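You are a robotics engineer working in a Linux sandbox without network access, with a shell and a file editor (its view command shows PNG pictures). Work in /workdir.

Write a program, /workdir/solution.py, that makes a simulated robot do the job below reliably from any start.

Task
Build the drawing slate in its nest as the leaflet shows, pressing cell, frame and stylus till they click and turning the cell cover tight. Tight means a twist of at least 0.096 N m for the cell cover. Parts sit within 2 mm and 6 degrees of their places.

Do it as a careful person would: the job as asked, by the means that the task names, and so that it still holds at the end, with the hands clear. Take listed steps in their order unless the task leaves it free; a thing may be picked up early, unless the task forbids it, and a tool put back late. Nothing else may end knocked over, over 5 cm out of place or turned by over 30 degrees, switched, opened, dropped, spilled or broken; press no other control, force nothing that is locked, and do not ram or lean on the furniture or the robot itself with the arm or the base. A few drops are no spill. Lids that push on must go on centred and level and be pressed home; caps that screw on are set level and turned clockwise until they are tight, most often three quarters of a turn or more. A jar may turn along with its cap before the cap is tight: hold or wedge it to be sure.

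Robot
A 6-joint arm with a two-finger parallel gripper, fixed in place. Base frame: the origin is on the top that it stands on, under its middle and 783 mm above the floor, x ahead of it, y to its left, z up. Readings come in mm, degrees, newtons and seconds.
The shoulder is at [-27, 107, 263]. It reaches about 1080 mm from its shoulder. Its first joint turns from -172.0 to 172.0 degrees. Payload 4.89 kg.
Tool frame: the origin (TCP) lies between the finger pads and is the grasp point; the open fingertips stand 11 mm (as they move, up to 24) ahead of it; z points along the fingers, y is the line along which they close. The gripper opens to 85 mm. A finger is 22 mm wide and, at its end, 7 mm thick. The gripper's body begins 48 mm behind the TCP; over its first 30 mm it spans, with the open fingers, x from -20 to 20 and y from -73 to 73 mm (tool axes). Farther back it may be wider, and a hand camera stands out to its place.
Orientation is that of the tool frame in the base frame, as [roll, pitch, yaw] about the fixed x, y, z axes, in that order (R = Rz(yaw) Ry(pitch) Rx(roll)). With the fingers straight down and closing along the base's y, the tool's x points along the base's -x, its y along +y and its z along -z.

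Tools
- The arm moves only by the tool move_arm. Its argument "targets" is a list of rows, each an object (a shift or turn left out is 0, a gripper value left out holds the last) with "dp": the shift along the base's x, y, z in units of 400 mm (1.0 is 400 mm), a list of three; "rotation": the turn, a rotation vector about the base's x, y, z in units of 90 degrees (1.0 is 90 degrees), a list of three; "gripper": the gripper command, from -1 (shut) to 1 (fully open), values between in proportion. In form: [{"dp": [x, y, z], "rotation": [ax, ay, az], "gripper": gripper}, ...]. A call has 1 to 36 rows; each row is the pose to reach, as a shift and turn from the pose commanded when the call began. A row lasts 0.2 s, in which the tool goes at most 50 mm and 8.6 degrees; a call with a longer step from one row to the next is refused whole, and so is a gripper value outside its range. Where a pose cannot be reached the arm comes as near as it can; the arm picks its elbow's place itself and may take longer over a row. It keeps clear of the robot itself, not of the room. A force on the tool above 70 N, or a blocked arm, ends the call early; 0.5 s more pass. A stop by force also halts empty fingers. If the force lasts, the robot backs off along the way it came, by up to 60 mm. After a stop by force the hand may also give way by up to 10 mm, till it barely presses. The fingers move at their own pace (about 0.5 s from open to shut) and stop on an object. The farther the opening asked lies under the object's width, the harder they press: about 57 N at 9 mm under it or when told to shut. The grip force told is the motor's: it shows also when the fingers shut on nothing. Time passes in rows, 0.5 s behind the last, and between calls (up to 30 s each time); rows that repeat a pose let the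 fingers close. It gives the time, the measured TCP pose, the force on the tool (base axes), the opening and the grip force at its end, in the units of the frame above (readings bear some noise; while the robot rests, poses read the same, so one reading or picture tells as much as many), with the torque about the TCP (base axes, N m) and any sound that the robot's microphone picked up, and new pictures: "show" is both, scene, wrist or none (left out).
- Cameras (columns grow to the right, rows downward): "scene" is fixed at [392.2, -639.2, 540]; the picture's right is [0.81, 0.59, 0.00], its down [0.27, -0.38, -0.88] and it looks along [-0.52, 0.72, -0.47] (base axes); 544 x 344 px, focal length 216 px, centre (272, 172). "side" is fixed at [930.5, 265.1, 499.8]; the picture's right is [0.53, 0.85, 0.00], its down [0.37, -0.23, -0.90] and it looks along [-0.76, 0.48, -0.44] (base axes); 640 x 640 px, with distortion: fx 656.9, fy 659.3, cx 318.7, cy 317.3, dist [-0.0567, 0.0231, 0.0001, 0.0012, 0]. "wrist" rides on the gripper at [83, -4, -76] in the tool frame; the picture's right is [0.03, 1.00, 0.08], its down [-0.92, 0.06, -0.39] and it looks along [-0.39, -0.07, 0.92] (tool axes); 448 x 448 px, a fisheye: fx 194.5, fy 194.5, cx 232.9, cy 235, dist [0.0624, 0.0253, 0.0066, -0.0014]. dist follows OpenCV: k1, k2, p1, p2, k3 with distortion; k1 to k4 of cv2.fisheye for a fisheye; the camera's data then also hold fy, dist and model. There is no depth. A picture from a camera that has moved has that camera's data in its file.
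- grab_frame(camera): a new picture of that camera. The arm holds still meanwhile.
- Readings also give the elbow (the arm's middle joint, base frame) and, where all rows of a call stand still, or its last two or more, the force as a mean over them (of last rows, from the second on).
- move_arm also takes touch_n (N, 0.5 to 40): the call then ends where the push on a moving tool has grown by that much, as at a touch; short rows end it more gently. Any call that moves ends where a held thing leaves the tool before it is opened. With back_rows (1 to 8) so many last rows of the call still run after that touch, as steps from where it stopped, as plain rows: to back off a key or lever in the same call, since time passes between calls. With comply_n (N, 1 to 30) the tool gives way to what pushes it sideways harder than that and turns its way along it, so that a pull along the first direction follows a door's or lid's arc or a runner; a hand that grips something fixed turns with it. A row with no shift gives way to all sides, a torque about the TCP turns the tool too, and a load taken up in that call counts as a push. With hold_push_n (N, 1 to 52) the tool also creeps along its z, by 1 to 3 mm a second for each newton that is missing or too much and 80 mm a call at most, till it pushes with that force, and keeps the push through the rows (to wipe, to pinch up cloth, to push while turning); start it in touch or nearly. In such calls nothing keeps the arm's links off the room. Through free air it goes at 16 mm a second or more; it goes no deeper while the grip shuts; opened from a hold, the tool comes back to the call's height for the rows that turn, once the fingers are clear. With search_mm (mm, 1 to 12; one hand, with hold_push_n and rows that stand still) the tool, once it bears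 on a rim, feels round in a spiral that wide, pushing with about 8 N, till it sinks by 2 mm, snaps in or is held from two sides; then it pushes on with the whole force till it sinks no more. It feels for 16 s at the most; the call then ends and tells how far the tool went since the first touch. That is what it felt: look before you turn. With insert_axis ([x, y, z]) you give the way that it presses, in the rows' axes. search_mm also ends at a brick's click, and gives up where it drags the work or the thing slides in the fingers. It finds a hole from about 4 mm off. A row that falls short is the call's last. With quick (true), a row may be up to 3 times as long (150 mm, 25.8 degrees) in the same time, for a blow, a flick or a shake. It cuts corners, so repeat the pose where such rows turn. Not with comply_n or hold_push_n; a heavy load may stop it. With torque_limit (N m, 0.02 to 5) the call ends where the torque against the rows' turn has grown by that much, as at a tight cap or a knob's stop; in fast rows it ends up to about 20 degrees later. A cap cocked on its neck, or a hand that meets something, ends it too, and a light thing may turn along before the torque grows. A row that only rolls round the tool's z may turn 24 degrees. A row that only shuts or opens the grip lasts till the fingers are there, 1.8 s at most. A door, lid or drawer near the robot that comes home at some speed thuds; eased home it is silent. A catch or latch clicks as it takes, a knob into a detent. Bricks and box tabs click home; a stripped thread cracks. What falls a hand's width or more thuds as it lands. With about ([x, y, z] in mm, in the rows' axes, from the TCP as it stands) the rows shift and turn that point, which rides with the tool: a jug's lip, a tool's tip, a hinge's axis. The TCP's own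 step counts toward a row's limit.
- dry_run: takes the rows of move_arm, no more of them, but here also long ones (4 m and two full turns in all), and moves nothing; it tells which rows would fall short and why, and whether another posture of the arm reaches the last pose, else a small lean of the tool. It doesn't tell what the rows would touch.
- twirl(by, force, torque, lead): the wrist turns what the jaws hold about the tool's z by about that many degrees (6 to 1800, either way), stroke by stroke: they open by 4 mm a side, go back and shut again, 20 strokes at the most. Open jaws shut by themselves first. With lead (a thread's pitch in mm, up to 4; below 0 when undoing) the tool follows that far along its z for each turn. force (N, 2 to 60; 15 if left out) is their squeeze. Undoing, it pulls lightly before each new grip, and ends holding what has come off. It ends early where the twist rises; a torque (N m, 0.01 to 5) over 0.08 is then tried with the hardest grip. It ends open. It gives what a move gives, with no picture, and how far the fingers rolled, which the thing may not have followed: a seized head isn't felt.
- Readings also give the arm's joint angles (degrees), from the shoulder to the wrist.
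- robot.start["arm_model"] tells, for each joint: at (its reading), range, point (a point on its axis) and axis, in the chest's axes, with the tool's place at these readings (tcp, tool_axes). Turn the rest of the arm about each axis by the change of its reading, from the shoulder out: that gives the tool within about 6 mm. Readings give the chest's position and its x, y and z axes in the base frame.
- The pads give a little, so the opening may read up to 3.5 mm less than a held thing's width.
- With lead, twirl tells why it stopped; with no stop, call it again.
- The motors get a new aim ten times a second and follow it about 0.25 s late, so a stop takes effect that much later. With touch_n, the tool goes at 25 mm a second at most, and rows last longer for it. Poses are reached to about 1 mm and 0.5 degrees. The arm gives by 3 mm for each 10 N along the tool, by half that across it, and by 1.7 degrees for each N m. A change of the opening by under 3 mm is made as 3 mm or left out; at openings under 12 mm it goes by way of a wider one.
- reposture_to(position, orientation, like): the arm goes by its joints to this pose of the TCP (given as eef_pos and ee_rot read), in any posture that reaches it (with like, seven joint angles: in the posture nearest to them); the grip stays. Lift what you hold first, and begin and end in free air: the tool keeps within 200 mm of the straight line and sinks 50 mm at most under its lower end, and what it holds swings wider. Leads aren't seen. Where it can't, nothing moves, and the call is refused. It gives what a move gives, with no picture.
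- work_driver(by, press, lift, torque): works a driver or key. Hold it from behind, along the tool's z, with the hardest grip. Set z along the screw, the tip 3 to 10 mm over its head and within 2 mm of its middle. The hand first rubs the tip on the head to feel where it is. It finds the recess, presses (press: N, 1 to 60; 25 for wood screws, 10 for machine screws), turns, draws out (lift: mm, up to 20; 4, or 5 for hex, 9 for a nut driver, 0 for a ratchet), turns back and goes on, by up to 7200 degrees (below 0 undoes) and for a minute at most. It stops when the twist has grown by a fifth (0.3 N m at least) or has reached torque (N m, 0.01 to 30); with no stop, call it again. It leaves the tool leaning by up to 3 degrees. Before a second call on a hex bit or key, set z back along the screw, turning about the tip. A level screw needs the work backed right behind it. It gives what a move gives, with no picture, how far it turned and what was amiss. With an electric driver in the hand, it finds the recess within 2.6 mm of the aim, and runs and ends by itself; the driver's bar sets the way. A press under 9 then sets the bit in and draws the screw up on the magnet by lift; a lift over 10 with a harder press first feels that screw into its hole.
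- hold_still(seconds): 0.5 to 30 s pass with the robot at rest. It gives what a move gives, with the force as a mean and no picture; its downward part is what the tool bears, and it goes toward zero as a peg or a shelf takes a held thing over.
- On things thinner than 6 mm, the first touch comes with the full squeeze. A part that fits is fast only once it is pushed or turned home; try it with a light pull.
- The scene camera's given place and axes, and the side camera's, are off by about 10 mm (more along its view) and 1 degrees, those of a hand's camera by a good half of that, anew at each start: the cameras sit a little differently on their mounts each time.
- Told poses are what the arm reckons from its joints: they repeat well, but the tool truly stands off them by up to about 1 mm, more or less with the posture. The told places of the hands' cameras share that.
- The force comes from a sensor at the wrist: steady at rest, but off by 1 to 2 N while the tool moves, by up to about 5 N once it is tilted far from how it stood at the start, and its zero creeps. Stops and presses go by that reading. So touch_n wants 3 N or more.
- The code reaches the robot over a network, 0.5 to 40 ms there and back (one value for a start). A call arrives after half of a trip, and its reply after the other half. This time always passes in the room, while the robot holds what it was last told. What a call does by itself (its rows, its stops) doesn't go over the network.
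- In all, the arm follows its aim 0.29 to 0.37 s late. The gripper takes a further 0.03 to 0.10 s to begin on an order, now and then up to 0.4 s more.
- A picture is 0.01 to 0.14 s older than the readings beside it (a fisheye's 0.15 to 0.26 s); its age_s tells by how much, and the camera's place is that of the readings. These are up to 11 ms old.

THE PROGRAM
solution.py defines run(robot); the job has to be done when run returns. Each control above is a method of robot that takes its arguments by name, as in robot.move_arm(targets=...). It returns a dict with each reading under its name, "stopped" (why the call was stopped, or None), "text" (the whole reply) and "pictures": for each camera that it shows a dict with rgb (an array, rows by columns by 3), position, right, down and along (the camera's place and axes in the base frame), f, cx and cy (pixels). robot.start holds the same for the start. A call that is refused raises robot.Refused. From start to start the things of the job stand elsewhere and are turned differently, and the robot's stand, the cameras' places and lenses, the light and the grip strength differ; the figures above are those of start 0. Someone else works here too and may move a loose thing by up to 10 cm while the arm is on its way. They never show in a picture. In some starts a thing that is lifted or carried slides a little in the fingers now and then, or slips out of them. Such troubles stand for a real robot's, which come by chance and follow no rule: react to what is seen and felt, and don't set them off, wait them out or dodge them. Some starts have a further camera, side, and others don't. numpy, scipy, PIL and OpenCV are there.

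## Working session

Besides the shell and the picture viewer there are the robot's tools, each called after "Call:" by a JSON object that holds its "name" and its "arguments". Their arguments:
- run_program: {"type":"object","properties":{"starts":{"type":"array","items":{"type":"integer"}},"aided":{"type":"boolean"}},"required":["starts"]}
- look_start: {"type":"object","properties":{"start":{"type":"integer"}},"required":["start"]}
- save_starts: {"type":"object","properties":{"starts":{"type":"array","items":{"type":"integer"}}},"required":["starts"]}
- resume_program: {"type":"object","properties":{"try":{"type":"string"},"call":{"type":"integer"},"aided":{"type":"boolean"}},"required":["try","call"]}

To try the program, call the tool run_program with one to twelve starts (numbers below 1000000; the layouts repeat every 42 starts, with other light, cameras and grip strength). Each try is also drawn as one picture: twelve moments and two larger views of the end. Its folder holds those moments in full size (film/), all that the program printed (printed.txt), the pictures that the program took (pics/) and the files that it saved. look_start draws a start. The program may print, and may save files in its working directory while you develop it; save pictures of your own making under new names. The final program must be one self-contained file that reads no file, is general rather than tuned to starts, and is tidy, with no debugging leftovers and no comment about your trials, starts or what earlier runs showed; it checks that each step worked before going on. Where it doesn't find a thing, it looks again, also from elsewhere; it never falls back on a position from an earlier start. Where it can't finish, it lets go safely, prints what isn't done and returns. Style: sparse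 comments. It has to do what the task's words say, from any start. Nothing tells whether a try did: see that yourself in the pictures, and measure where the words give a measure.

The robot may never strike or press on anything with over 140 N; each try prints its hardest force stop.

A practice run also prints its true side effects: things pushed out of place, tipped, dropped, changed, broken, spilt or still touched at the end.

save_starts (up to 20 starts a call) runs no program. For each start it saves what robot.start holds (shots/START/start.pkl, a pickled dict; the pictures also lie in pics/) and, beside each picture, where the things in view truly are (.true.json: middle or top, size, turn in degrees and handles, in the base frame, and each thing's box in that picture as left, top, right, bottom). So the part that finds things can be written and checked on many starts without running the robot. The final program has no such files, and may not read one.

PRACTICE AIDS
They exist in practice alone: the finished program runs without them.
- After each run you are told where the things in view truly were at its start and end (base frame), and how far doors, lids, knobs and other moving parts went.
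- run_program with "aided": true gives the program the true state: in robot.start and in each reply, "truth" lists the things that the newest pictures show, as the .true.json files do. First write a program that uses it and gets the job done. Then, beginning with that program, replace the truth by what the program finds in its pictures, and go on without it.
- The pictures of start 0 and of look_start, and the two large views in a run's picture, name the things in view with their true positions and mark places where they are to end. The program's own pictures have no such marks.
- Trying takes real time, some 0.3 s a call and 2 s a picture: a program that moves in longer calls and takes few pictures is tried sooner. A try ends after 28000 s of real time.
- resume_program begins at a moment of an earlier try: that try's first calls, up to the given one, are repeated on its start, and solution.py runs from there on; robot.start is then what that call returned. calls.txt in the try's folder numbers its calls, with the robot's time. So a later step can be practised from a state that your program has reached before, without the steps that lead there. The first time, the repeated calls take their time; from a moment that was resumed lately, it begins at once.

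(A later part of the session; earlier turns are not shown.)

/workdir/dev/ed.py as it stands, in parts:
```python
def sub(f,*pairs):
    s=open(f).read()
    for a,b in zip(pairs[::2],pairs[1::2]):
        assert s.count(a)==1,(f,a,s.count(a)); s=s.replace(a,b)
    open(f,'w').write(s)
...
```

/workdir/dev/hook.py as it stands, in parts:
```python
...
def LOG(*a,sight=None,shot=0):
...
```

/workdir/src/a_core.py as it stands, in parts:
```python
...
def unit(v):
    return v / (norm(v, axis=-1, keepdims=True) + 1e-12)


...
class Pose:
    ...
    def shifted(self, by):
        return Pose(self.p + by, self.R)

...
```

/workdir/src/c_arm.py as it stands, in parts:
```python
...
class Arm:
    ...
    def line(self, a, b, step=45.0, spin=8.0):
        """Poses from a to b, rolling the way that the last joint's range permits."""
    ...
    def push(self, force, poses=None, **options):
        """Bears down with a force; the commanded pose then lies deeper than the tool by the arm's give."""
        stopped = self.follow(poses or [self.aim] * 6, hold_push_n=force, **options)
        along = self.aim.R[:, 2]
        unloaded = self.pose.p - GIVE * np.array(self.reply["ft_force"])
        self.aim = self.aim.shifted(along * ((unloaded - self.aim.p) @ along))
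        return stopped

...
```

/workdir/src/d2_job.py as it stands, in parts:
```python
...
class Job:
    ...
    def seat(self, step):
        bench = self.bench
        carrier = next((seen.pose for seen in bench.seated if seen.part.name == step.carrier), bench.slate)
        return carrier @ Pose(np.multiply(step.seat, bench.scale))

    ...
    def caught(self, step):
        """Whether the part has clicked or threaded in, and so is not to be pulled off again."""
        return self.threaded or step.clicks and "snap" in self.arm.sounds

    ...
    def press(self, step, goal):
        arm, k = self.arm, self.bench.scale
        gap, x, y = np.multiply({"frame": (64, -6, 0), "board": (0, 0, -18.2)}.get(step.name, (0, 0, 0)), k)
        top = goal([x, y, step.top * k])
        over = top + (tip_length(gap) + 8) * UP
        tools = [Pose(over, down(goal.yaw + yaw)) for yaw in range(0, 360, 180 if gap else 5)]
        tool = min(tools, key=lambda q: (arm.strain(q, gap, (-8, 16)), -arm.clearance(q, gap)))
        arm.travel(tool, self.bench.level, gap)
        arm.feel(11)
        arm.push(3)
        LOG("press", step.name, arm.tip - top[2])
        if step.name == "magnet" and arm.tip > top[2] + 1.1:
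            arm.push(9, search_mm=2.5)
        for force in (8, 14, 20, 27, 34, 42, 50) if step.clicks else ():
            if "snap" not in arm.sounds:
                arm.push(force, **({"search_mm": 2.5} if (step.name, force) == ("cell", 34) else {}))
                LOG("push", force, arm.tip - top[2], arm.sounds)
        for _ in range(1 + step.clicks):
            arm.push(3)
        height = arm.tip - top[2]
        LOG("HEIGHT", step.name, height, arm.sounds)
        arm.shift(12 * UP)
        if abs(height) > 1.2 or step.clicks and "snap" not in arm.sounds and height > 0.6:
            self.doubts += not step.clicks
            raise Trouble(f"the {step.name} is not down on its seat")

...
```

```bash
cd /workdir && cat src/c_arm.py && cat dev/build.sh && cat dev/endcheck.py
```

```text
# ---------------------------------------------------------------- arm

GIVE = 0.29  # mm for each newton along the tool


class Arm:
    """Moves the tool, keeping track of the commanded pose that the rows refer to."""

    def __init__(self, robot):
        self.robot, self.reply = robot, robot.start
        self.aim = self.pose
        self.mount, self.balance = Pose(), 1.0
        self.room = lambda points: np.full(len(points), np.inf)
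        self.exits = lambda point: []
        model = robot.start["arm_model"]
        point, axis = np.array(model["point"], float), np.array(model["axis"], float)
        self.shoulder = point[0] + robot.start["chest position"]
        self.offset = (point[6] - point[0]) @ axis[1]
        self.span = sum(norm(np.cross(point[b] - point[a], axis[1])) for a, b in ((1, 3), (3, 4)))
        self.wrist = abs((point[6] - point[4]) @ axis[5])
        self.hand = abs((model["tcp"] - point[5]) @ axis[6])
        camera = robot.start["pictures"]["wrist"]
        lens = self.pose.inv() @ Pose(camera["position"], np.c_[camera["right"], camera["down"], camera["along"]])
        self.eye, housing = lens.p, lens(-14 * UP)
        self.balls = np.array([[0, 0, z, 39] for z in range(-100, -290, -20)] + [[*housing, 28], [50, 0, -105, 18]]
                              + [[-50, y, z, 11] for y in (-7, 7) for z in (-85, -97, -108)]
                              + [[0, y, -62, 24] for y in (-15, 15)], float)
        self.underside = np.r_[lens(corners(range(-21, 22, 3), range(-21, 22, 3), [2])),
                               corners(range(-60, -35, 3), range(-15, 16, 3), [-74])]
        self.load = np.zeros((0, 4))
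        self.sounds = ""

    @property
    def pose(self):
        return tool_pose(self.reply)

    @property
    def gap(self):
        return self.reply["finger_gap"]

    @property
    def tip(self):
        """Height of the fingertips' lowest corner."""
        return self.pose(corners((-11, 11), [0], [tip_length(self.gap)]))[:, 2].min()

    def bearing(self, p):
        """Angle of the first joint that brings the wrist over p."""
        v = np.asarray(p) - self.shoulder
        return heading(v) - np.degrees(np.arcsin(min(1.0, self.offset / np.hypot(*v[:2]))))

    def posture(self, pose):
        """Spare reach (mm) and the last joint's angle at a pose."""
        along = pose.R[:, 2]
        centre = pose.p - self.hand * along
        out, side, _ = turn([0, 0, self.bearing(centre)]).T
        link = unit(np.cross(along, side))
        arm = centre - self.wrist * link - self.shoulder
        roll = np.degrees(np.arctan2(np.cross(pose.R[:, 0], link) @ along, -pose.R[:, 0] @ link))
        stretch = np.hypot(arm @ out, arm[2])
        return min(self.span - stretch, stretch - 190), roll

    def clearance(self, pose, gap):
        finger = np.linspace([0, 42 + gap / 10, -62, 23], [0, gap / 2 + 3, tip_length(gap) - 7, 13], 5)
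        finger[-1, 3] = 4
        balls = np.r_[self.balls, self.load, finger, finger * [1, -1, 1, 1]]
        return np.min(self.room(pose(balls[:, :3])) - balls[:, 3]) - 5

    def strain(self, pose, gap=0.0, rises=(0,)):
        """Grows as a pose, or one so far above it, nears the arm's limits or the leaflet; infinite beyond them."""
        spare, roll = self.posture(pose)
        room = min(self.clearance(pose.shifted(rise * UP), gap) for rise in rises)
        margins = np.array([spare - 8, 168 - abs(roll), 2 * room])
        return np.inf if margins.min() < 0 else np.maximum(0, 20 - margins).sum() / 3 + abs(roll) / 60

    def allows(self, pose, gap=0.0, rises=(0,)):
        return self.strain(pose, gap, rises) < np.inf

    def line(self, a, b, step=45.0, spin=8.0):
        """Poses from a to b, rolling the way that the last joint's range permits."""
        def split(pose):
            lean = swing(-UP, pose.R[:, 2])
            roll = wrap(heading(-turn(-lean) @ pose.R[:, 0]) - self.bearing(pose.p))
            return np.r_[pose.p, lean, roll + self.bearing(pose.p)]
        a, b = split(a), split(b)
        count = max(1, int(np.ceil(max(norm((b - a)[:3]) / step, norm((b - a)[3:]) * 1.1 / spin))))
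        return [Pose(x[:3], turn(x[3:6]) @ down(x[6])) for x in np.linspace(a, b, count + 1)[1:]]

    def follow(self, poses, gap=None, **options):
        """Runs the poses as rows; tells why the arm stopped early, if it did."""
        for first in range(0, len(poses), 36):
            part = poses[first:first + 36]
            rows = [{"dp": ((q.p - self.aim.p) / 400).tolist(),
                     "rotation": (turn_of(q.R @ self.aim.R.T) / 90).tolist()} for q in part]
            if gap is not None:
                rows = [dict(row, gripper=float(np.clip(gap / 42.5 - 1, -1, 1))) for row in rows]
            try:
                self.reply = self.robot.move_arm(targets=rows, **options)
            except self.robot.Refused as refusal:
                raise Trouble(str(refusal)) from refusal
            self.sounds += str(self.reply.get("heard", ""))
            short = [line for line in self.reply["text"].splitlines() if "out of reach" in line]
            stopped = self.reply["stopped"] or " ".join(short)
            self.aim = self.pose if stopped else part[-1]
            if "left the tool" in stopped and len(self.load):
                raise Trouble("it slipped out of the fingers")
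            if stopped:
                return stopped
        return ""

    def through(self, poses, gap=None, step=45.0):
        """Moves through free air."""
        rows = [q for a, b in zip([self.aim] + poses, poses) for q in self.line(a, b, step)]
        stopped = self.follow(rows + rows[-1:] * 2, gap)
        if norm(self.pose.p - self.aim.p) > 1.3 or norm(turn_of(self.pose.R @ self.aim.R.T)) > 1:
            self.aim = self.pose
        if stopped:
            raise Trouble(stopped)

    def travel(self, goal, level, gap=None):
        """Goes up to the level, over to the goal round the leaflet, and down."""
        start, end = (q.shifted(UP * max(0.0, level - q.p[2])) for q in (self.aim, goal))
        narrow, wide = sorted((self.gap, self.gap if gap is None else gap))
        if wide > narrow + 2 and start.p[2] > self.aim.p[2] + 1:
            self.through([start])

        def margin(route, gap=narrow):
            rows = [q for a, b in zip(route, route[1:]) for q in self.line(a, b, 15, 10)]
            return min(0.0, *(min(self.clearance(q, gap), self.posture(q)[0] - 4) for q in rows))
        if margin([start, end, goal], wide) == 0:
            return self.through([start, end, goal], gap)
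        ways = [(start.p, end.p), (start.p, start.p), (end.p, end.p)]
        ways += itertools.product([start.p] + self.exits(start.p), [end.p] + self.exits(end.p))
        route = max(([start, Pose(a, start.R), Pose(b, end.R), end] for a, b in ways), key=margin)
        if margin(route + [goal]) < margin([start, start]) - 6:
            raise Trouble("there is no way for the arm")
        self.through(route, gap if gap == narrow else None)
        self.through([end, end, goal], gap)

    def settle(self, goal, gap=None):
        """Comes to a pose closely; the joints ignore tiny steps, so each try starts from a little way off."""
        for count, angle in enumerate((90, 270, 45, 225, 135, 315, 0, 180)):
            aside = goal.shifted(turn([0, 0, self.bearing(goal.p) + angle]) @ [2, 0, 3])
            self.through([aside, aside, goal], gap, 20)
            if apart(goal.p, self.pose.p) < 0.3 + 0.05 * count:
                break

    def shift(self, by, step=20.0, **options):
        return self.follow(self.line(self.aim, self.aim.shifted(by), step), **options)

    def feel(self, depth, step=1.2, up=UP):
        """Tells whether sinking met something; the sensor is noisy on the move, so an early touch has to repeat."""
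        end = self.aim.p @ up - depth
        touched = self.shift(-depth * up, step, touch_n=3.5)
        if touched and self.aim.p @ up > end + 5:
            touched = self.shift((end - self.aim.p @ up) * up, step, touch_n=3.5) or self.pose.p @ up > end + 3
        return bool(touched)

    def sink(self, goal, up=UP):
        """Feels its way down to just the goal's height; tells whether it met something."""
        for _ in range(3):
            short = (self.pose.p - goal.p) @ up
            if short > 0.3 and self.feel(short, 1.5, up):
                return True
        return False

    def jaws(self, gap):
        self.follow([self.aim] * 3, gap)

    def push(self, force, poses=None, **options):
        """Bears down with a force; the commanded pose then lies deeper than the tool by the arm's give."""
        stopped = self.follow(poses or [self.aim] * 6, hold_push_n=force, **options)
        along = self.aim.R[:, 2]
        unloaded = self.pose.p - GIVE * np.array(self.reply["ft_force"])
        self.aim = self.aim.shifted(along * ((unloaded - self.aim.p) @ along))
        return stopped

    def look(self):
        picture = self.robot.grab_frame(camera="wrist")["pictures"]["wrist"]
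        return View(picture, self.pose, self.gap, self.mount, self.balance)


cd /workdir
if [ "$1" = final ]; then cat src/*.py | grep -v 'LOG(' > solution.py; else cat src/*.py dev/hook.py > solution.py; fi
if [ "$1" = drop ]; then echo "DROPS='$2'.split(',');COUNT=$3;SEED=${4:-0}" >> solution.py; cat dev/drop.py >> solution.py; fi
python -c "import ast;ast.parse(open('solution.py').read())" && wc -l solution.py
import numpy as np,glob,json,cv2
# back(x y z yaw); magnet; magnet; board+yaw; key; slider+yaw; screen+yaw; cell; frame+yaw; cover; stylus+yaw
D={301:"727 -357 6 -33;730 -359 4;696 -337 4;769 -384 8 -33;760 -398 14;720 -395 10 -33;713 -348 10 147;777 -372 9;727 -357 15 -33;777 -372 19;731 -319 20 -33",
304:"840 135 4 7;844 136 2;804 130 2;889 141 6 7;891 124 12;860 102 8 7;824 133 8 -173;888 156 7;840 135 12 7;887 156 17;819 167 18 8",
306:"172 753 11 100;171 757 9;179 711 9;162 808 14 99;181 811 20;209 776 15 -80;175 734 15 100;146 806 15;172 753 20 100;146 806 26;137 727 26 100",
310:"-3 784 13 88;-2 788 11;-4 742 11;-1 839 15 89;18 839 21;37 800 17 -89;-3 766 17 -91;-18 840 17;-3 784 22 88;-17 840 27;-41 766 28 89",
311:"843 -49 7 -6;847 -49 5;803 -44 5;895 -54 9 -7;893 -71 15;855 -87 11 174;826 -47 11 -6;897 -39 10;843 -49 16 -6;896 -39 21;829 -11 21 -6",
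313:"26 820 8 82;26 824 7;20 783 7;32 869 11 83;49 867 16;63 830 13 82;23 803 13 82;18 871 12;26 820 17 82;18 871 22;-10 808 22 82",
318:"635 -506 6 -38;637 -508 5;604 -481 5;675 -537 9 -37;665 -551 15;624 -544 11 142;621 -494 11 -38;685 -525 10;635 -506 16 -38;685 -526 20;643 -467 21 -38",
322:"703 266 6 41;706 269 4;674 239 4;743 300 9 42;755 286 14;740 248 10 41;690 254 10 41;732 311 10;703 266 15 41;732 312 20;666 281 21 42",
323:"817 110 6 2;821 110 4;775 109 4;872 111 9 2;873 92 15;835 71 11 -179;797 110 11 2;872 128 10;817 110 16 2;872 128 21;797 148 22 1",
326:"24 779 11 86;24 783 9;21 742 9;27 830 13 86;43 829 19;60 792 15 -94;22 763 15 -94;12 831 14;24 779 19 86;13 830 24;-11 765 25 86",
331:"89 776 12 81;89 780 11;84 739 11;97 825 15 81;113 822 20;126 786 16 81;87 760 16 -99;82 828 16;89 776 21 81;82 827 25;53 765 26 82",
334:"163 769 15 102;162 774 13;171 729 13;152 823 18 103;170 827 24;197 794 20 -78;167 752 20 -78;136 819 19;163 769 25 102;136 820 30;130 743 30 102"}
S=np.array([(4,0,-1.6),(-40,0,-1.6),(53,0,2.6),(53,-18.2,8.4),(16,-37.8,4.4),(-18,0,4.4),(53,15.5,3.7),(0,0,9.2),(53,15.5,14),(-18,36,14.7)])
ims=[]
for s,t in D.items():
    r=[list(map(float,x.split())) for x in t.split(';')]; b=np.array(r[0][:3]); a=np.radians(r[0][3])
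    R=np.array([[np.cos(a),-np.sin(a),0],[np.sin(a),np.cos(a),0],[0,0,1]])
    P=(np.array([x[:3] for x in r[1:]])-b)@R; k=(P*S).sum()/(S*S).sum(); e=P-k*S
    yaw=[(r[i][3]-r[0][3]+p/2)%p-p/2 for i,p in((3,360),(5,180),(6,180),(8,360),(10,360))]
    print(s,'k %.2f  worst xy %.1f  z %.1f  yaw %.0f'%(k,np.hypot(*e[:,:2].T).max(),abs(e[:,2]).max(),np.abs(yaw).max()))
    f=sorted(glob.glob(f'runs/073_start{s}/pics/*wrist.png'),key=lambda f:int(f.split('/')[-1].split('_')[0]))[-1]
    j=json.load(open(f[:-3]+'json')); v=np.array([j['right'],j['down'],j['along']])@(b+[0,0,10]-j['position'])
    th=np.arctan2(np.hypot(*v[:2]),v[2]); u=v[:2]/np.hypot(*v[:2])*th*j['f']*(1+.06*th*th)+[j['cx'],j['cy']]
    im=cv2.resize(cv2.getRectSubPix(cv2.imread(f),(180,180),tuple(map(float,u))),(270,270),interpolation=cv2.INTER_CUBIC)
    cv2.putText(im,str(s),(3,16),0,.6,(255,255,255),2); ims.append(im)
cv2.imwrite('v/a.png',np.vstack([np.hstack(ims[i:i+4]) for i in (0,4,8)])); print(list(j))
```

```bash
cd /workdir && ls runs/074_start4225 && cat runs/074_start4225/printed.txt | head -30 && sed -n 315,345p runs/074_start4225/calls.txt | cut -c1-420 && cat dev/mkresume.py
```

```text
calls.txt
film
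film.png
pics
printed.txt
solution.py
Trying the frame again: the frame is not down on its seat.
Trying the frame again: the frame is not down on its seat.
Trying the frame again: the frame is not down on its seat.
Trying the frame again: the frame is not down on its seat.
Trying the frame again: the frame is not down on its seat.
Trying the frame again: the frame is not down on its seat.
Trying the frame again: the frame is not down on its seat.
Trying the frame again: the frame is not down on its seat.
Trying the frame again: the frame is not down on its seat.
Trying the frame again: the frame is not down on its seat.
Trying the frame again: the frame is not down on its seat.
Trying the frame again: the frame is not down on its seat.
Trying the frame again: the frame is not down on its seat.
Trying the frame again: the frame is not down on its seat.
Stopped: the frame would not go in: the frame is not down on its seat. Not done: frame, cover, stylus.
315 566.5 s move_arm
316 568.4 s move_arm
317 569.7 s move_arm
318 573.0 s move_arm
319 573.0 s grab_frame
320 575.1 s move_arm
321 575.1 s grab_frame
322 578.4 s move_arm
323 580.7 s move_arm
324 582.5 s move_arm
325 584.4 s move_arm
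326 586.2 s move_arm
327 588.1 s move_arm
328 589.9 s move_arm
329 591.8 s move_arm
330 593.6 s move_arm
331 595.1 s move_arm
332 597.0 s move_arm
333 597.8 s move_arm
334 599.3 s move_arm
335 600.5 s move_arm
336 603.7 s move_arm
337 603.7 s grab_frame
338 606.0 s move_arm
339 606.0 s grab_frame
340 608.4 s move_arm
341 608.4 s grab_frame
342 610.4 s move_arm
343 610.4 s grab_frame
344 613.7 s move_arm
345 615.3 s move_arm
# python dev/mkresume.py RUN T : after build.sh, append the state of RUN at the trouble at time T; prints the call to resume from
from geo import *
import base64
run,t=sys.argv[1],float(sys.argv[2]); d=pickle.load(open(f'runs/{run}/log.pkl','rb')); B=[b for b in d['B'] if b['t']<=t][-1]
st=pickle.load(open(f"shots/{int(run.split('start')[1])%42}/start.pkl",'rb'))
X=dict(B=B,S=d['L'][0]['S'],mount=d['L'][-1]['mount'],balance=d['L'][-1]['balance'],model=st['arm_model'])
open('solution.py','a').write('''
import base64
_X=pickle.loads(base64.b64decode(%r))
def _ri(self,robot):
    robot.start=dict(robot.r.start,pictures=robot.grab_frame(camera='wrist')['pictures'],arm_model=_X['model'],truth=[1]); _i(self,robot)
    n=len(_X['B']['seated']); self.done,self.todo=self.todo[:n],self.todo[n:%s]
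Job.__init__=_ri
def _rb(b,arm):
    B=_X['B']; b.arm=arm; b.slate=Pose(*_X['S'][:2]); b.scale=_X['S'][2]; b.parts=make_parts(b.scale); b.posts=B['posts']; b.to_leaflet=Pose(*B['leaf']); b.surveys=1
    arm.room=lambda p: box_distance(b.to_leaflet(p) - [230, 2, 160], [230, 5, 165]); arm.exits=b.exits; arm.mount=Pose(*_X['mount']); arm.balance=_X['balance']
    un=lambda x: Sighting(b.parts[x['name']],Pose(x['p'],x['R']),x['views'])
    b.leads={n:[un(x) for x in l] for n,l in B['leads'].items()}; b.seated=[un(x) for x in B['seated']]; n=B['seen']['name']; b.strayed={n}
    b.leads[n][0].pose=Pose([*arm.pose.p[:2],b.slate.p[2]])
Bench.__init__=_rb
'''%(base64.b64encode(pickle.dumps(X)),'n+1' if 'all' not in sys.argv else ''))
print([l.split()[0] for l in open(f'runs/{run}/calls.txt') if 'move_arm' in l and float(l.split()[1])<=t+.6][-1])
```

```bash
cd /workdir && cat src/d1_bench.py && cat src/b2_parts.py
```

```text
# ---------------------------------------------------------------- the bench and where things are on it

HAND_YAWS = range(-165, 166, 15)


def box_distance(points, half):
    """Signed distance from a box about the origin."""
    beyond = abs(points) - half
    return norm(np.maximum(beyond, 0), axis=-1) + np.minimum(beyond.max(-1), 0)


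@dataclass(eq=False)
class Sighting:
    part: Part
    pose: Pose
    views: list = None

    def distance(self, points, axes=3):
        half = self.part.size / 2
        return box_distance((self.pose.inv()(points) - half * UP)[..., :axes], half[:axes]).min()

    @property
    def outline(self):
        return self.pose(self.part.shape.edges[::3, 0])

    @property
    def upturned(self):
        """Whether it shows its underside: a key's has no chamfer, and a cell's or a cover's is blank."""
        if self.part.name == "key" and not self.part.body:
            return np.mean([face_width(view, self.part, self.pose) for view in self.views]) > 0.83
        return self.part.name in ("cell", "cover") and max(unevenness(view, self.pose) for view in self.views) < 0.035

    def bareness(self, view):
        """The share of its top's place where the blue back, the green board or a dark hole shows instead."""
        spots = np.vstack([circle(20) * size / 20 for size in (0.2, 0.4, 0.55)])
        red, green, blue = view.sample(view.project(self.pose(np.c_[spots, np.ones(len(spots))] * self.part.size))).T
        return np.mean((np.maximum(green, blue) > 1.15 * red + 3) | (red < 110 * bool(self.part.colour)))


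class Bench:
    """Finds the nest, the leaflet and the loose parts with the hand camera."""

    def __init__(self, arm):
        self.arm, arm.mount = arm, Pose()
        self.leads, self.seated, self.posts, self.strayed, self.surveys = {}, [], [], set(), 0
        self.slate = self.find_nest()
        arm.room, arm.exits = self.room_unseen, self.exits
        views = self.study_nest()
        self.parts = make_parts(self.scale)
        self.survey(views)

    @property
    def level(self):
        return self.slate.p[2] + 60

    def find_nest(self):
        arm = self.arm
        ahead = arm.bearing(arm.pose.p)
        for bearing in np.clip(ahead + np.array([0, 35, 70, 15, -35, -70]), -165, 165):
            over = arm.shoulder * [1, 1, 0] + turn([0, 0, bearing]) @ [590, arm.offset, 330]
            with suppress(Trouble):
                arm.travel(Pose(over, down(bearing) @ turn([0, -15, 0])), 200)
                slate = spot_nest(arm.look())
                if slate:
                    return slate
        raise Trouble("the nest was not found")

    def room_unseen(self, points):
        """Distance from all the space beyond the nest's far end, where the leaflet stands."""
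        x, y, z = self.slate.inv()(points).T
        return np.max([95 - x, (0.5 * z - 110 - y) * 0.89, z - 285], 0)

    def exits(self, point):
        """Places to back away to from the leaflet."""
        x, y, z = self.slate.inv()(point)
        return list(self.slate([(min(x, -50), y, z), (-100, -140, z), (x - 40, min(y, -190), z)]))

    def study_nest(self):
        arm = self.arm

        def view(x, y, height, yaw):
            R = down(self.slate.yaw + yaw)
            pose = Pose(self.slate([x, y, height]) - R @ arm.eye * [1, 1, 0], R)
            arm.travel(pose.shifted(min(0, arm.clearance(pose, 85)) * self.slate.R[:, 0]), self.level + 10, 85)
            return arm.look()
        views = [view(-40, -10, 120, 0)]
        arm.balance, self.slate = white_balance(views[0]), spot_nest(views[0]) or self.slate
        views += [view(0, 30, 60, -90), view(-60, 0, 60, 0), view(0, -30, 60, 90)]
        self.slate, k, _ = calibrate(views, self.slate)
        arm.travel(Pose(self.slate([-18 * k, 26 * k, 46]), down(self.slate.yaw)), self.level, 0)
        if not arm.feel(50, 1.8):
            raise Trouble("the slate's back was not felt where it was seen")
        arm.push(3)
        rise = arm.tip - FLOOR * k - self.slate.p[2]
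        self.slate, arm.mount.p = self.slate.shifted(rise * UP), arm.mount.p + rise * views[0].told.R[2]
        views += [view(-28, 78, 42, -70), view(-45, 0, 42, 0), view(-28, -78, 42, 70)]
        self.slate, self.scale, match = calibrate(views, self.slate, level_known=True)
        if match < 0.3:
            raise Trouble("the slate's back was not made out")
        return views

    def look_at(self, point, height, above=1.0, yaws=HAND_YAWS):
        """A picture with the camera (1) or the fingers (0) above a point, as nearly as the room allows."""
        arm, options = self.arm, []
        bearing = arm.bearing(point)
        out, side, _ = turn([0, 0, bearing]).T
        for yaw, lean, short in itertools.product(yaws, (0, 10, 20, 30), (0, 25, -40, 60, -100, 120)):
            R = turn(-lean * side) @ down(bearing + yaw)
            over = point - short * out - R @ (above * arm.eye + (1 - above) * 30 * UP)
            pose = Pose([*over[:2], self.slate.p[2] + height], R)
            cost = lean / 3 + abs(short) / 3 + norm(turn_of(R @ arm.aim.R.T)) / 60 + arm.strain(pose, 85)
            options.append((cost, pose))
        for cost, pose in sorted(options, key=lambda option: option[0])[:60:12]:
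            if cost < np.inf:
                with suppress(Trouble):
                    arm.travel(pose, self.level, 85)
                    return arm.look()
        raise Trouble("a place could not be looked at")

    def survey(self, nest_views=()):
        """Looks the bench over and notes where each part may be; each round looks from other places."""
        step = np.array([-45, 35, 0]) * (0, 1, -1)[self.surveys % 3]
        self.surveys += 1
        views = []
        for place in ((-10, 30), (-190, 30), (-350, 20), (-330, -140), (-130, -150), (20, -160), (170, -180)):
            with suppress(Trouble):
                views.append(self.look_at(self.slate([*place, 0] + step), 115))
        if nest_views:
            beyond = [self.slate @ spun(yaw, (118, -85, -8)) for yaw in range(-8, 9, 2)]
            corner, _ = search([*nest_views, *views], LEAFLET, beyond, 30, 2)
            self.to_leaflet = (corner @ Pose(R=turn([-28, 0, 0]))).inv()
            self.arm.room = lambda points: box_distance(self.to_leaflet(points) - [230, 2, 160], [230, 5, 165])
        for name, part in self.parts.items():
            hits = [(score - apart(pose.p, view.pose.p) / 2500, pose) for view in views if self.wanted(name)
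                    for guise in self.looks(name) for score, pose in spot(view, guise, self.slate.p[2], self.free)]
            self.leads[name] = []
            for _, pose in sorted(hits, key=lambda hit: -hit[0]):
                if all(norm(pose.p - lead.pose.p) > 25 for lead in self.leads[name]):
                    self.leads[name].append(Sighting(part, pose))
            del self.leads[name][5:]

    def wanted(self, name):
        return (2 if name == "magnet" else 1) - sum(seen.part.name == name for seen in self.seated)

    def looks(self, name):
        return [self.parts[name]] + (guises(self.parts[name]) if name in self.strayed else [])

    def others(self, seen):
        """The other loose parts, each where it most likely lies."""
        return [lead for name, leads in self.leads.items() for lead in leads[name == seen.part.name:self.wanted(name)]]

    def free(self, part, eye, points):
        """Where a loose part may be seen: not in the leaflet's drawings, on the belt, or in what only looks like it."""
        a, b = self.to_leaflet(eye), self.to_leaflet(points)
        crossing = a + (b - a) * a[1] / (a[1] - b[..., 1:2] + 1e-9)
        free = (a[1] * b[..., 1] > 0) | (crossing[..., 0] < 0) | (crossing[..., 2] < 0)
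        eye, points = self.slate.inv()(eye), self.slate.inv()(points)

        def ground(z):
            return (eye + (points - eye) * (z - eye[2]) / (points[..., 2:] - eye[2]))[..., :2]
        for seen in self.seated:
            if seen.part.name in ("magnet", "cell") and not part.shape.tone.any():
                top = self.slate.inv()(seen.pose(5 * UP))
                free &= norm(ground(top[2]) - top[:2], axis=-1) > seen.part.size[0] / 2 + 4
        for z in (-8, 2):
            beyond = (abs(ground(z)) - self.parts["frame"].size[:2] / 2).max(-1)
            if part.colour in (is_orange, is_glaring, is_yellow):
                free &= (beyond < 0) | (beyond > 23)
            elif part.name == "key":
                free &= beyond < 38
        return free & (points[..., 1] < 150 + part.size[0] / 2) & (points[..., 1] > -290)

    def inspect(self, part, near, seat=None):
        """Looks closely for a part about a point, or just at a seat, and measures it."""
        height = 45 + part.size[0] / 4
        for _ in range(2):
            top = self.look_at(near, height)
            hits = []
            for level in (near[2], *(self.slate.p[2] + np.array([6, -7]))):
                hits += [(score - apart(pose.p, near) / 300, pose)
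                         for score, pose in spot(top, part, level, self.free) if score > part.fair]
            if part.name == "magnet":
                cell = self.parts["cell"]
                crosses = [pose.p for score, pose in spot(top, cell, near[2], self.free) if score > cell.fair + 0.05]
                hits = [hit for hit in hits if all(apart(hit[1].p, p) > 12 for p in crosses)]
            if seat:
                hits = [hit for hit in hits if apart(hit[1].p, seat.p) < 25] or [(0, seat)]
            if not hits:
                return None
            rough = max(hits, key=lambda hit: hit[0])[1]
            near, off = rough.p, apart(rough.p, near)
            if off < 25:
                break
        views = [top, self.look_at(near, height, above=0)]
        posture, pose, match = measure(views, part, rough)
        if match.min() < 0.45 and match.max() > part.sure:
            now = heading(-self.arm.pose.R[:, 0]) - self.arm.bearing(near)
            with suppress(Trouble):
                views.append(self.look_at(near, height, 0, [yaw for yaw in HAND_YAWS if abs(wrap(yaw - now)) > 65]))
                posture, pose, match = measure(views, part, rough)
        LOG("inspect", part.name, self.slate.inv()(pose.p), wrap(pose.yaw - self.slate.yaw), pose.tilt, match, bool(posture.body), sight=Sighting(posture, pose, views))
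        second, best = np.sort(match)[-2:]
        credible = 0.35 * second + 0.65 * best > part.sure and second > 0.15 and pose.p[2] > self.slate.p[2] - 14
        return Sighting(posture, pose, views) if credible else None

    def find(self, name):
        for again in range(4):
            if again:
                self.survey()
            leads = self.leads[name]
            while leads:
                near = leads.pop(0).pose.p
                for seen in filter(None, (self.inspect(guise, near) for guise in self.looks(name))):
                    leads.insert(0, seen)
                    x, y, z = self.slate.inv()(seen.pose.p)
                    if (x < -110 or y < -80) and 3 < z < 8.5 and seen.pose.tilt < 3:
                        self.posts += [seen.pose(self.scale * post @ np.eye(2, 3)) for post in SUPPORTS.get(name, [])]
                    return seen
            if again:
                self.strayed.add(name)
        raise Missing(f"the {name} was not found")

    def trays(self, seen):
        """Points of the pale parts trays that lie round a part."""
        view, level = seen.views[0], self.slate.p[2] - 2.3
        plan = Plan(view, Pose([*seen.pose.p[:2], level]), seen.part.size[0] + 70, 0.35)
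        pale = np.uint8(is_grey(plan.rgb) & (plan.rgb.min(-1) > 115) & plan.clear)
        own = cv2.convexHull(np.int32(plan.cells(view.on_level(view.project(seen.outline), level))))
        cv2.polylines(cv2.fillConvexPoly(pale, own, 0), [own], True, 0, 8)
        return plan.points[cv2.morphologyEx(pale, cv2.MORPH_OPEN, disc(3)) > 0]

    def relief(self, seen):
        """All else on the bench, as a function that tells how deep points reach into it and into a margin round it."""
        k, to_map = self.scale, (self.slate @ Pose([-560, -340, 0])).inv()
        back = self.parts["frame"].size[:2]
        flats = [(outline * k, z * k) for outline, z in RELIEF] + [(oblong(*back + 40), -2), (oblong(*back + 10), 1.7)]
        flats = [self.slate(np.c_[outline, np.full(len(outline), z)]) for outline, z in flats] + self.posts
        for thing in self.others(seen) + self.seated:
            points = thing.part.shape.edges[:, 0]
            levels = np.round(points[:, 2])
            flats += [thing.pose(points[levels == z]) + (0 if thing.views else 6) * UP for z in np.unique(levels)]
        ground = min(-2.3, to_map(seen.outline)[:, 2].min(), to_map(seen.pose.p)[2])
        heights = np.full((1200, 1900), ground, np.float32)

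        def cells(points):
            x, y, _ = np.int32(2 * to_map(points).T + 0.5)
            return np.clip(y, 0, 1199), np.clip(x, 0, 1899)
        if seen.views:
            heights[cells(self.trays(seen))] = -2.3
        for flat in sorted(map(to_map, flats), key=lambda flat: flat[:, 2].max()):
            cv2.fillConvexPoly(heights, cv2.convexHull(np.int32(np.round(2 * flat[:, :2]))), flat[:, 2].max())
        heights = np.dstack([heights, cv2.dilate(heights, disc(3))])

        def depths(points):
            slope = -2 * self.arm.room(points)[:, None] - (6, 2)
            return np.maximum(slope, heights[cells(points)] - to_map(points)[:, 2:]).max(0)
        return depths


# ---------------------------------------------------------------- the parts (mm, at nominal size, from their feet)

FLOOR = 2.45
LIGHT, DARK, BLUE, GREEN, YELLOW, RED = (1, 1, 1), (-1, -1, -1), (0, 0, 1), (-0.7, 1, -0.7), (1, 1, -2), (2, -1, -1)


def crest(outline, z, tone=LIGHT, hole=False):
    """The upper edge alone of a wall."""
    return loft(outline, (z - 1, z), solid=False, hole=hole, sharp=True, tone=tone).only(lambda x, y, h: h > z - 0.1)


def ring(outer, inner, z, tone=LIGHT):
    return crest(outer, z, tone) + crest(inner, z, tone, hole=True)


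def tube(outer, inner, heights, tone):
    return loft(circle(outer), heights, solid=False, tone=tone) + loft(circle(inner), heights, hole=True, tone=tone)


RIM = crest(oblong(149.8, 91.7, 7), 8.5, BLUE)
RIBS = (crest(oblong(2.2, 56), 9).at((-61, 0, 0)) + crest(oblong(2.2, 56), 9).at((25, 0, 0))
        + crest(oblong(146.3, 88.2, 5.3), 8.5, hole=True))
for x, y in ((-40, -26), (4, 26)):
    RIBS += ring(circle(23), circle(20.5), 5.5).at((x, 0, 0)) + crest(oblong(15.8, 1.9), 6.6).at((53, y, 0))
LEAFLET = crest(oblong(300, 340, step=4), 2, BLUE).at((150, 170, 0)).only(lambda x, y, z: (x < 100) & (y < 150))
RELIEF = [(oblong(2.2, 56) + [x, 0], 9) for x in (-61, 25)] + [(circle(23) + [x, 0], 5.5) for x in (-40, 4)]
RELIEF += [(oblong(150, 92), FLOOR), (oblong(19, 12) + [16, -37.8], 9)]
for x, y in itertools.product((-1, 1), repeat=2):
    RELIEF += [(oblong(2, 92) + [74 * x, 0], 8.5), (oblong(150, 2) + [0, 45 * y], 8.5),
               (oblong(2, 10) + [50.4 * x - 18, 27 * y], 13), (oblong(10, 2) + [46 * x - 18, 31.3 * y], 13),
               (circle(4) + [66.2 * x, 37.1 * y], 12.2), (circle(3) + [53 + 10.5 * x, -3.25], 12.2),
               (oblong(16, 2) + [53, 26 * y], 6.6)]
SUPPORTS = {"magnet": [circle(11)], "cell": [circle(12)], "board": [oblong(20, 6) + [0, y] for y in (-21, 21)],
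            "screen": [oblong(6, 42) + [x, 0] for x in (-29, 29)]}


@dataclass
class Grip:
    at: tuple           # the point midway between the fingertips
    yaw: float
    width: float
    spare: float        # how much higher the fingers would still hold
    cost: float = 0.0
    seats: bool = True  # whether the fingers have room to open at the seat


@dataclass
class Part:
    """A part as it rests on one face."""
    name: str
    size: tuple
    shape: Shape
    period: int             # the turn that leaves it the same, 0 if it is round
    grips: list
    yaws: range = range(1)  # the turns to try when matching it
    colour: object = None
    fair: float = 0.5       # the score from which a rough match counts
    sure: float = 0.42      # the share of its edges that a close fit has to find
    sunk: float = 0.0       # how much of it the seat hides
    falls: tuple = ()       # the turns that lay it on a side
    body: Pose = None       # its own frame, if it lies on its side

    def scaled(self, k):
        grips = [replace(grip, at=np.multiply(grip.at, k), width=grip.width * k) for grip in self.grips]
        size = np.multiply(self.size, k)
        return replace(self, size=size, shape=self.shape.at(scale=k), sunk=self.sunk * k, grips=grips)

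    def seated(self):
        shape = self.shape.only(lambda x, y, z: (z >= self.sunk) | (abs(self.shape.edges[:, 1, 2]) < 0.1))
        shape.edges[:, 0, 2] = np.maximum(shape.edges[:, 0, 2], self.sunk)
        return replace(self, shape=shape, falls=())

    def postures(self):
        lying = []
        for axis in self.falls:
            R = turn(axis)
            size = abs(R) @ self.size
            body = Pose(UP * size[2] / 2 - R[:, 2] * self.size[2] / 2, R)
            grips = [Grip(share * size * UP, yaw, width, 0.22 * size[2], cost)
                     for yaw, width in ((0, size[1]), (90, size[0])) for share, cost in ((0.22, 0), (0.42, 20))]
            lying.append(replace(self, size=size, shape=self.shape.at(body.p, R), period=360, yaws=range(0, 180, 10),
                                 body=body, grips=grips))
        return [self] + lying


def round_grips(at, width, spare, cost=0.0):
    return [Grip(at, yaw, width, spare, cost) for yaw in range(0, 180, 15)]


def make_parts(k):
    stroke = crest(oblong(10, 1.7, step=0.7), 3.3, DARK).only(lambda x, y, z: abs(x) > 1)
    cell = loft(circle(20), (0, 3.2)) + stroke + stroke.at(R=turn([0, 0, 90]))
    magnet = loft(circle(18), (0, 0.6, 4.4, 5), (0.6, 0, 0, 0.6))
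    board = (loft(oblong(30, 62, 1.5), (0, 1.6), tone=GREEN) + tube(24.7, 21.5, (1.6, 3.6), DARK).at((0, 15.5, 0))
             + tube(18.7, 16.1, (1.6, 4.6), LIGHT).at((0, -18.2, 0)))
    screen = crest(oblong(94, 55.7), 4, DARK)
    slider = loft(oblong(14, 7, step=1.2), (0, 1.1, 15, 17), (0.6, 0, 0, 1), tone=RED)
    key = loft(circle(14), (0, 11.2, 12.6), (0, 0, 1.2), tone=(3, -1, -3))
    frame = loft(oblong(150, 91.7, 7, 3), (0, 5.6, 6.6), (0, 0, 1.2), solid=False, tone=YELLOW)
    for hole, x, y in ((oblong(88.5, 50, step=3), -18, 0), (circle(23.7), 53, 15.5), (circle(16.8), 53, -18.2),
                       (oblong(17, 9.4), 16, -37.8)):
        frame += loft(hole, (4.8, 6.6), hole=True, tone=YELLOW).at((x, y, 0))
    fin = loft(oblong(25, 4.7, step=1.2), (5.8, 13.6), sharp=True, tone=LIGHT).only(lambda x, y, z: z > 13)
    cover = loft(circle(28.2), (3.5, 5.8)) + fin
    stylus = loft(circle(8), (-47, -37.5, 45, 47), (3.3, 0, 0, 1.3), tone=(-2, 1, 1)).at((0, 0, 4), turn([0, 90, 0]))
    board_grips = ([Grip((x, 0, -3.3), 0, 62, 1.8, abs(x + 3.3)) for x in (-3.3, -7, 0)]
                   + [Grip((x, 0, -0.6), 0, 62, 0.8, 35) for x in (-3.3, -12, 8)]
                   + [Grip((0, y, -0.6), 90, 30, 0.8, 45, seats=False) for y in (0, -14, 14)]
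                   + round_grips((0, -18.2, 1.2), 18.7, 1.0, 70))
    slider_grips = [Grip((0, 0, 9), 0, 7, 2.5), Grip((0, 0, 9), 90, 14, 2, 8)]
    screen_grips = [Grip((x, 0, -2), 0, 58, 3, abs(x) / 3) for x in (0, -8, 8, -18, 18)]
    rails = (-6, -35.4), (-20, -35.4), (-40, -35.4), (-6, 35.4), (-28, 35.4)
    frame_grips = [Grip((x, y, 1.7), 0, 20.9, 2, abs(x) / 10) for x, y in rails]
    frame_grips.append(Grip((-68.6, 0, 1.7), 90, 12.8, 2, 8))
    stylus_grips = [Grip((x, 0, 0.8), 0, 8, 1.8, abs(x) / 4) for x in (0, -12, 12)]
    parts = [
        Part("magnet", (18, 18, 5), magnet, 0, round_grips((0, 0, 0.2), 18, 1.5), sunk=2),
        Part("board", (30, 62, 4.6), board, 360, board_grips, range(0, 360, 5), fair=0.27),
        Part("cell", (20, 20, 3.2), cell, 0, round_grips((0, 0, -1.3), 20, 2.0), range(0, 90, 15), fair=0.33, sunk=1.5),
        Part("slider", (14, 7, 17), slider, 180, slider_grips, range(0, 180, 10), is_red, sunk=5.5,
             falls=((0, 90, 0), (90, 0, 0))),
        Part("key", (14, 14, 12.6), key, 0, round_grips((0, 0, 2.5), 14, 4), colour=is_orange, sure=0.47, sunk=3,
             falls=((0, 90, 0),)),
        Part("screen", (96, 58, 4), screen, 180, screen_grips, range(0, 180, 3), fair=0.6, sure=0.62),
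        Part("frame", (150, 92, 6.6), frame, 360, frame_grips, range(0, 360, 180), is_yellow, sure=0.28),
        Part("cover", (28, 28, 13.6), cover, 0, round_grips((0, 0, 1), 28.2, 2.2), range(0, 180, 12), fair=0.4,
             sure=0.5),
        Part("stylus", (94, 8, 8), stylus, 360, stylus_grips, range(0, 360, 180), is_teal),
    ]
    return {part.name: part.scaled(k) for part in parts}


def guises(part):
    """Further ways to make out a part that has fallen on its face, or on something of its own shade."""
    blank = {"shape": part.shape.only(lambda *_: ~part.shape.tone.any(1)), "yaws": range(1)}
    changes = {"magnet": [{"fair": 0.3}],
               "board": [{"fair": 0.15}],
               "cell": [dict(blank, sure=0.47)],
               "key": [{"colour": is_glaring}, {"colour": None, "fair": 0.2}],
               "screen": [{"fair": 0.2}],
               "cover": [dict(blank, sure=0.62)],
               "frame": [{"colour": partial(tinted, hue=hue, spread=20, saturation=0.25)} for hue in (58, 64)]}
    return [replace(part, **change) for change in changes.get(part.name, [])]


def is_red(rgb):
    return tinted(rgb, 355, 20, 0.5)


def is_orange(rgb):
    return tinted(rgb, 32, 20, 0.45)


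def is_glaring(rgb):
    return is_orange(rgb) | tinted(rgb, 56, 20, 0.15, 240)


def is_yellow(rgb):
    return tinted(rgb, 56, 20, 0.25)


def is_teal(rgb):
    return tinted(rgb, 182, 20, 0.38, 95)


def is_green(rgb):
    return tinted(rgb, 150, 28, 0.35, 55)


def is_grey(rgb):
    return rgb.min(-1) > 0.72 * rgb.max(-1)


def is_blue(rgb):
    return tinted(rgb, 220, 30, 0.35)


def calibrate(views, rough, level_known=False):
    """Fits the back's pose and size together with the camera's seat on the hand."""
    mount = views[0].mount
    slate, seat, scale = rough, Pose(mount.p, mount.R), 1.0
    spread = [4, 4, 8, 0.5, 0.5, 0.5, 8, 8, 0 if level_known else 2, 0.03, 0.03, 3, 0.04]
    stages = (RIM, is_blue, (24, 16, 12, 9, 6, 4, 3)), (RIM + RIBS, None, (4, 3, 3, 2, 2, 1.5, 1.5))
    for shape, inside, reaches in stages:
        def build(x):
            mount.p, mount.R = seat.p + x[:3], seat.R @ turn(x[3:6])
            return shape.at(slate.p + x[6:9], turn(x[9:12]) @ slate.R, scale + x[12])
        x, found = fit(views, build, spread, inside, reaches)
        slate, seat, scale = Pose(slate.p + x[6:9], turn(x[9:12]) @ slate.R), Pose(mount.p, mount.R), scale + x[12]
    return slate, scale, found.min()


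def refine(views, shape, pose, spread, inside=None, reaches=(4, 3, 2, 1.5)):
    """Fits a pose; spread is how far it may be out sideways, upward, in tilt and in yaw."""
    def moved(x):
        return Pose(pose.p + x[:3], pose.R @ turn(x[3:]))

    def build(x):
        return shape.at(moved(x).p, moved(x).R)
    x, found = fit(views, build, np.repeat(spread, (2, 1, 2, 1)), inside, reaches)
    return moved(x), found
```

```bash
cd /workdir && ls -d runs/07* runs/08* 2>/dev/null | tr '\n' ' '; cat dev/hook.py; cat dev/ed.py; cat dev/geo.py | head -30
```

```text
runs/070_start200 runs/070_start203 runs/070_start206 runs/070_start210 runs/070_start212 runs/070_start215 runs/070_start218 runs/070_start221 runs/070_start225 runs/070_start226 runs/070_start230 runs/070_start239 runs/071_start200 runs/071_start226 runs/072_start200 runs/072_start226 runs/073_start301 runs/073_start304 runs/073_start306 runs/073_start310 runs/073_start311 runs/073_start313 runs/073_start318 runs/073_start322 runs/073_start323 runs/073_start326 runs/073_start331 runs/073_start334 runs/074_start4203 runs/074_start4204 runs/074_start4206 runs/074_start4209 runs/074_start4225 runs/074_start4226 runs/074_start4227 runs/074_start4230 runs/074_start4231 runs/074_start4233 runs/074_start4234 runs/074_start4239 runs/075_start4225 runs/076_start4225 

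# ---- dev hook
import pickle,traceback
np.set_printoptions(suppress=True,precision=2,linewidth=200)
NAMES=dict(magnet='round magnet',cell='coin cell',cover='cell cover',key='erase key',slider='lock slider',stylus='stylus',board='slate circuit board',screen='screen panel',frame='slate frame')
_L=[];_T=[];_S=[];_J=[]
def _look(self):
    r=self.robot.grab_frame(camera='wrist'); pic=r['pictures']['wrist']
    _L.append(dict(tag='',pic=pic,p=self.pose.p,R=self.pose.R,gap=self.gap,truth=r.get('truth'),mount=(self.mount.p.copy(),self.mount.R.copy()),balance=self.balance))
    v=View(pic,self.pose,self.gap,self.mount,self.balance); v.i=len(_L)-1
    return v
Arm.look=_look
def LOG(*a,sight=None,shot=0):
    job=_J[0]; arm=job.arm; a=list(a)
    if shot and arm.robot.start.get('truth'): 
        arm.look(); n=job.holding; _L[-1]['tag']=n+':'+a[0]
        T=[t for t in _L[-1]['truth'] if t['name']==NAMES[n]]
        if T:
            t=min(T,key=lambda t:np.linalg.norm(t['centre']-arm.pose.p)); a+=['| hand',arm.pose.inv()(t['centre'])-[0,0,tip_length(arm.gap)],round(wrap(t['yaw']-arm.pose.yaw)),'tilt',t['tilt']]
    if sight:
        _S.append(dict(tag=a[0],name=sight.part.name,p=sight.pose.p,R=sight.pose.R,size=sight.part.size,views=[v.i for v in sight.views]))
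        T=[t for t in _L[-1]['truth'] or [] if t['name']==NAMES[sight.part.name]]
        if T:
            c=sight.pose(UP*sight.part.size[2]*(1 if sight.part.name=='frame' else .5)); t=min(T,key=lambda t:np.linalg.norm(t['centre']-c))
            a+=['| err',c-t['centre'],wrap(sight.pose.yaw-t['yaw'],sight.part.period or 1e-3),'tilt',t['tilt']]
    _T.append(f"{arm.reply['time']:5.0f} #{len(_L)-1} "+' '.join(f'{x:.2f}' if isinstance(x,float) else ' '.join(str(x).split()) for x in a))
_B=[]
def _pk(s): return dict(name=s.part.name,body=None if not s.part.body else s.part.body.R,p=s.pose.p,R=s.pose.R,views=s.views and [getattr(v,'i',v) for v in s.views])
_unc=Job.uncovered
def _u(self,name):
    seen=_unc(self,name); b=self.bench
    _B.append(dict(t=self.arm.reply['time'],seen=_pk(seen),leads={n:[_pk(s) for s in l] for n,l in b.leads.items()},seated=[_pk(s) for s in b.seated],posts=list(b.posts),leaf=(b.to_leaflet.p,b.to_leaflet.R)))
    return seen
Job.uncovered=_u
_pick=Job.pick
def _p(self,seen,*a): self.holding=seen.part.name; return _pick(self,seen,*a)
Job.pick=_p
_init=Job.__init__
def _i(self,robot): _init(self,robot); _J.append(self)
Job.__init__=_i
_C=[]
class _Spy:
    def __init__(s,r): s.r=r
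    def __getattr__(s,n): return getattr(s.r,n)
    def move_arm(s,**k):
        r=s.r.move_arm(**k); T=k.pop('targets')
        _C.append(dict({n:r.get(n) for n in ('time','eef_pos','ee_rot','ft_force','moment','finger_gap','grasp_force','stopped','heard','text')},n=len(T),last=T[-1],opt=k))
        return r
_run=run
def run(robot):
    try: _run(_Spy(robot))
    except Exception: _T.append(traceback.format_exc()); print(traceback.format_exc()[-500:])
    b=_J[0].bench
    if b: _L[0]['S']=(b.slate.p,b.slate.R,b.scale)
    pickle.dump(dict(L=_L,S=_S,C=_C,B=_B),open('log.pkl','wb')); open('log.txt','w').write('\n'.join(_T)+'\n')
    print('troubles',sum('TROUBLE' in t for t in _T))
def sub(f,*pairs):
    s=open(f).read()
    for a,b in zip(pairs[::2],pairs[1::2]):
        assert s.count(a)==1,(f,a,s.count(a)); s=s.replace(a,b)
    open(f,'w').write(s)
def between(f,a,b,new):
    s=open(f).read(); assert s.count(a)==1,(a,s.count(a)); i=s.index(a); j=s.index(b,i+1) if b else len(s)
    open(f,'w').write(s[:i]+new+s[j:])
import sys; sys.path.insert(0,'/workdir/dev')
from lib import *
class NS(dict):
    __getattr__=dict.__getitem__
_ob=oblong
def rect(l,w,l0,w0,r=0): return _ob(l0,w0,r)*[l/l0,w/w0]
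def circ(d,d0): return circle(d0)*d/d0
def prism(o,z0,z1,full=False,**k):
    s=loft(o,(0,2),sharp=True,**{'tone':(1,1,1),**k}); s=s.only(lambda x,y,z:(z>1.9)|full); e=s.edges.copy(); e[:,0,2]=z0+e[:,0,2]/2*(z1-z0)
    sol=[(n,np.where(n[:,2]>.9,z1,np.where(n[:,2]<-.9,-z0,d))) for n,d in s.solids]
    return Shape(e,s.traits,sol)
def pfit(views,model,P,reaches=(4,3,2,1.5),inside=None):
    names=list(P); x0=np.array([P[n][0] for n in names],float)
    b=lambda x: model(NS(zip(names,x0+x)))
    x,q=fit(views,b,[P[n][1] for n in names],inside,reaches)
    r=NS(zip(names,x0+x)); print(' '.join(f'{n}={r[n]:.2f}' for n in names if P[n][1]),'q',q.round(2))
    return r,b(x)
def over(v,shape,P,size,n=500,up=None,r=.8):
    z=Zoom(v,P,size,n,up); seen,o=shape.shown(v.pose.p)
    return z.dots(shape.edges[seen&o,0],(0,0,255),r).dots(shape.edges[seen&~o,0],(0,255,255),r).im
def backmodel(p):
    k=1.005
    s=prism(rect(p.L,p.W,150,92,7),0,p.H,solid=False,tone=(-.3,0,1))
    s+=prism(rect(p.L-2*p.t,p.W-2*p.t,146,88,5),p.fl,p.H,hole=True)
    for x in (p.m1,p.m2):
        s+=(prism(circ(p.od,23),p.fl,p.rh,solid=False)+prism(circ(p.id,20),p.fl,p.rh,hole=True)).at([x,p.my,0])
    for x in (p.r1,p.r2): s+=prism(rect(p.rw,56,2,56),p.fl,p.ribh).at([x,0,0])
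    for sx in (-1,1):
        for sy in (-1,1):
            s+=prism(rect(9,p.bt,9,2),p.fl,p.bh).at([p.sx+sx*(p.bx-4),sy*(p.by+p.bt/2),0])
```

```bash
cd /workdir && ls runs/075_start4225 runs/076_start4225; tail -3 runs/075_start4225/calls.txt; tail -3 runs/076_start4225/calls.txt; tail -30 runs/075_start4225/printed.txt | cut -c1-300;  tail -30 runs/076_start4225/printed.txt | cut -c1-300; grep -n -E "press|push|HEIGHT|CHECK" runs/07[56]_start4225/log.txt | tail -40
```

```text
runs/075_start4225:
calls.txt
film
film.png
pics
printed.txt
solution.py

runs/076_start4225:
calls.txt
film
film.png
pics
printed.txt
solution.py
327 588.1 s move_arm
328 589.9 s move_arm
329 589.9 s grab_frame
330 593.6 s move_arm
331 595.1 s move_arm
332 595.1 s grab_frame
{'time': 589.9, 'eef_pos': [706.6, 262.0, 38.9], 'ee_rot': [-180.0, 0.1, -136.2], 'ft_force': [-9.0, -3.8, 27.2], 'moment': [0.05, 0.23, -0.03], 'finger_gap': 58.5, 'grasp_force': 9.4, 'stopped': None, 'heard': None}
[('slate frame', [711.0, 266.0, 20.0], 0), ('slate back', [710.0, 266.0, 10.0], 0)]
{'time': 595.1, 'eef_pos': [708.4, 260.7, 37.1], 'ee_rot': [-178.8, 0.2, -136.4], 'ft_force': [0.7, -2.3, -1.3], 'moment': [-0.08, -0.15, -0.01], 'finger_gap': 59.6, 'grasp_force': 0.2, 'stopped': 'stopped in row 5: the held thing left the tool; the commanded pose is now the measured one', 'heard': 
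[('slate frame', [709.0, 266.0, 20.0], 1), ('slate back', [709.0, 266.0, 11.0], 1)]grep: runs/07[56]_start4225/log.txt: No such file or directory
```

```bash
cd /workdir && cat > dev/e.py <<'EOF'
from ed import *
sub('src/d2_job.py',
'''            arm.push(9, search_mm=2.5)
''','''            arm.push(9, search_mm=2.5)
        if step.name == "frame" and self.caught(step) and arm.tip > top[2] + 1.2:  # the slate rides on the nest's rim
            arm.push(8)
            arm.push(8, arm.line(arm.aim, arm.aim.shifted(4 * unit(self.seat(step).p - goal.p)), 0.4))
            LOG("slid home", self.seat(step).p - goal.p, arm.tip - top[2], arm.reply["ft_force"])
''')
EOF
python dev/e.py && sh dev/build.sh && grep -n -A4 "^def unit" src/a_core.py
```

```text
1771 solution.py
34:def unit(v):
35-    return v / (norm(v, axis=-1, keepdims=True) + 1e-12)
36-
37-
38-def apart(a, b):
```

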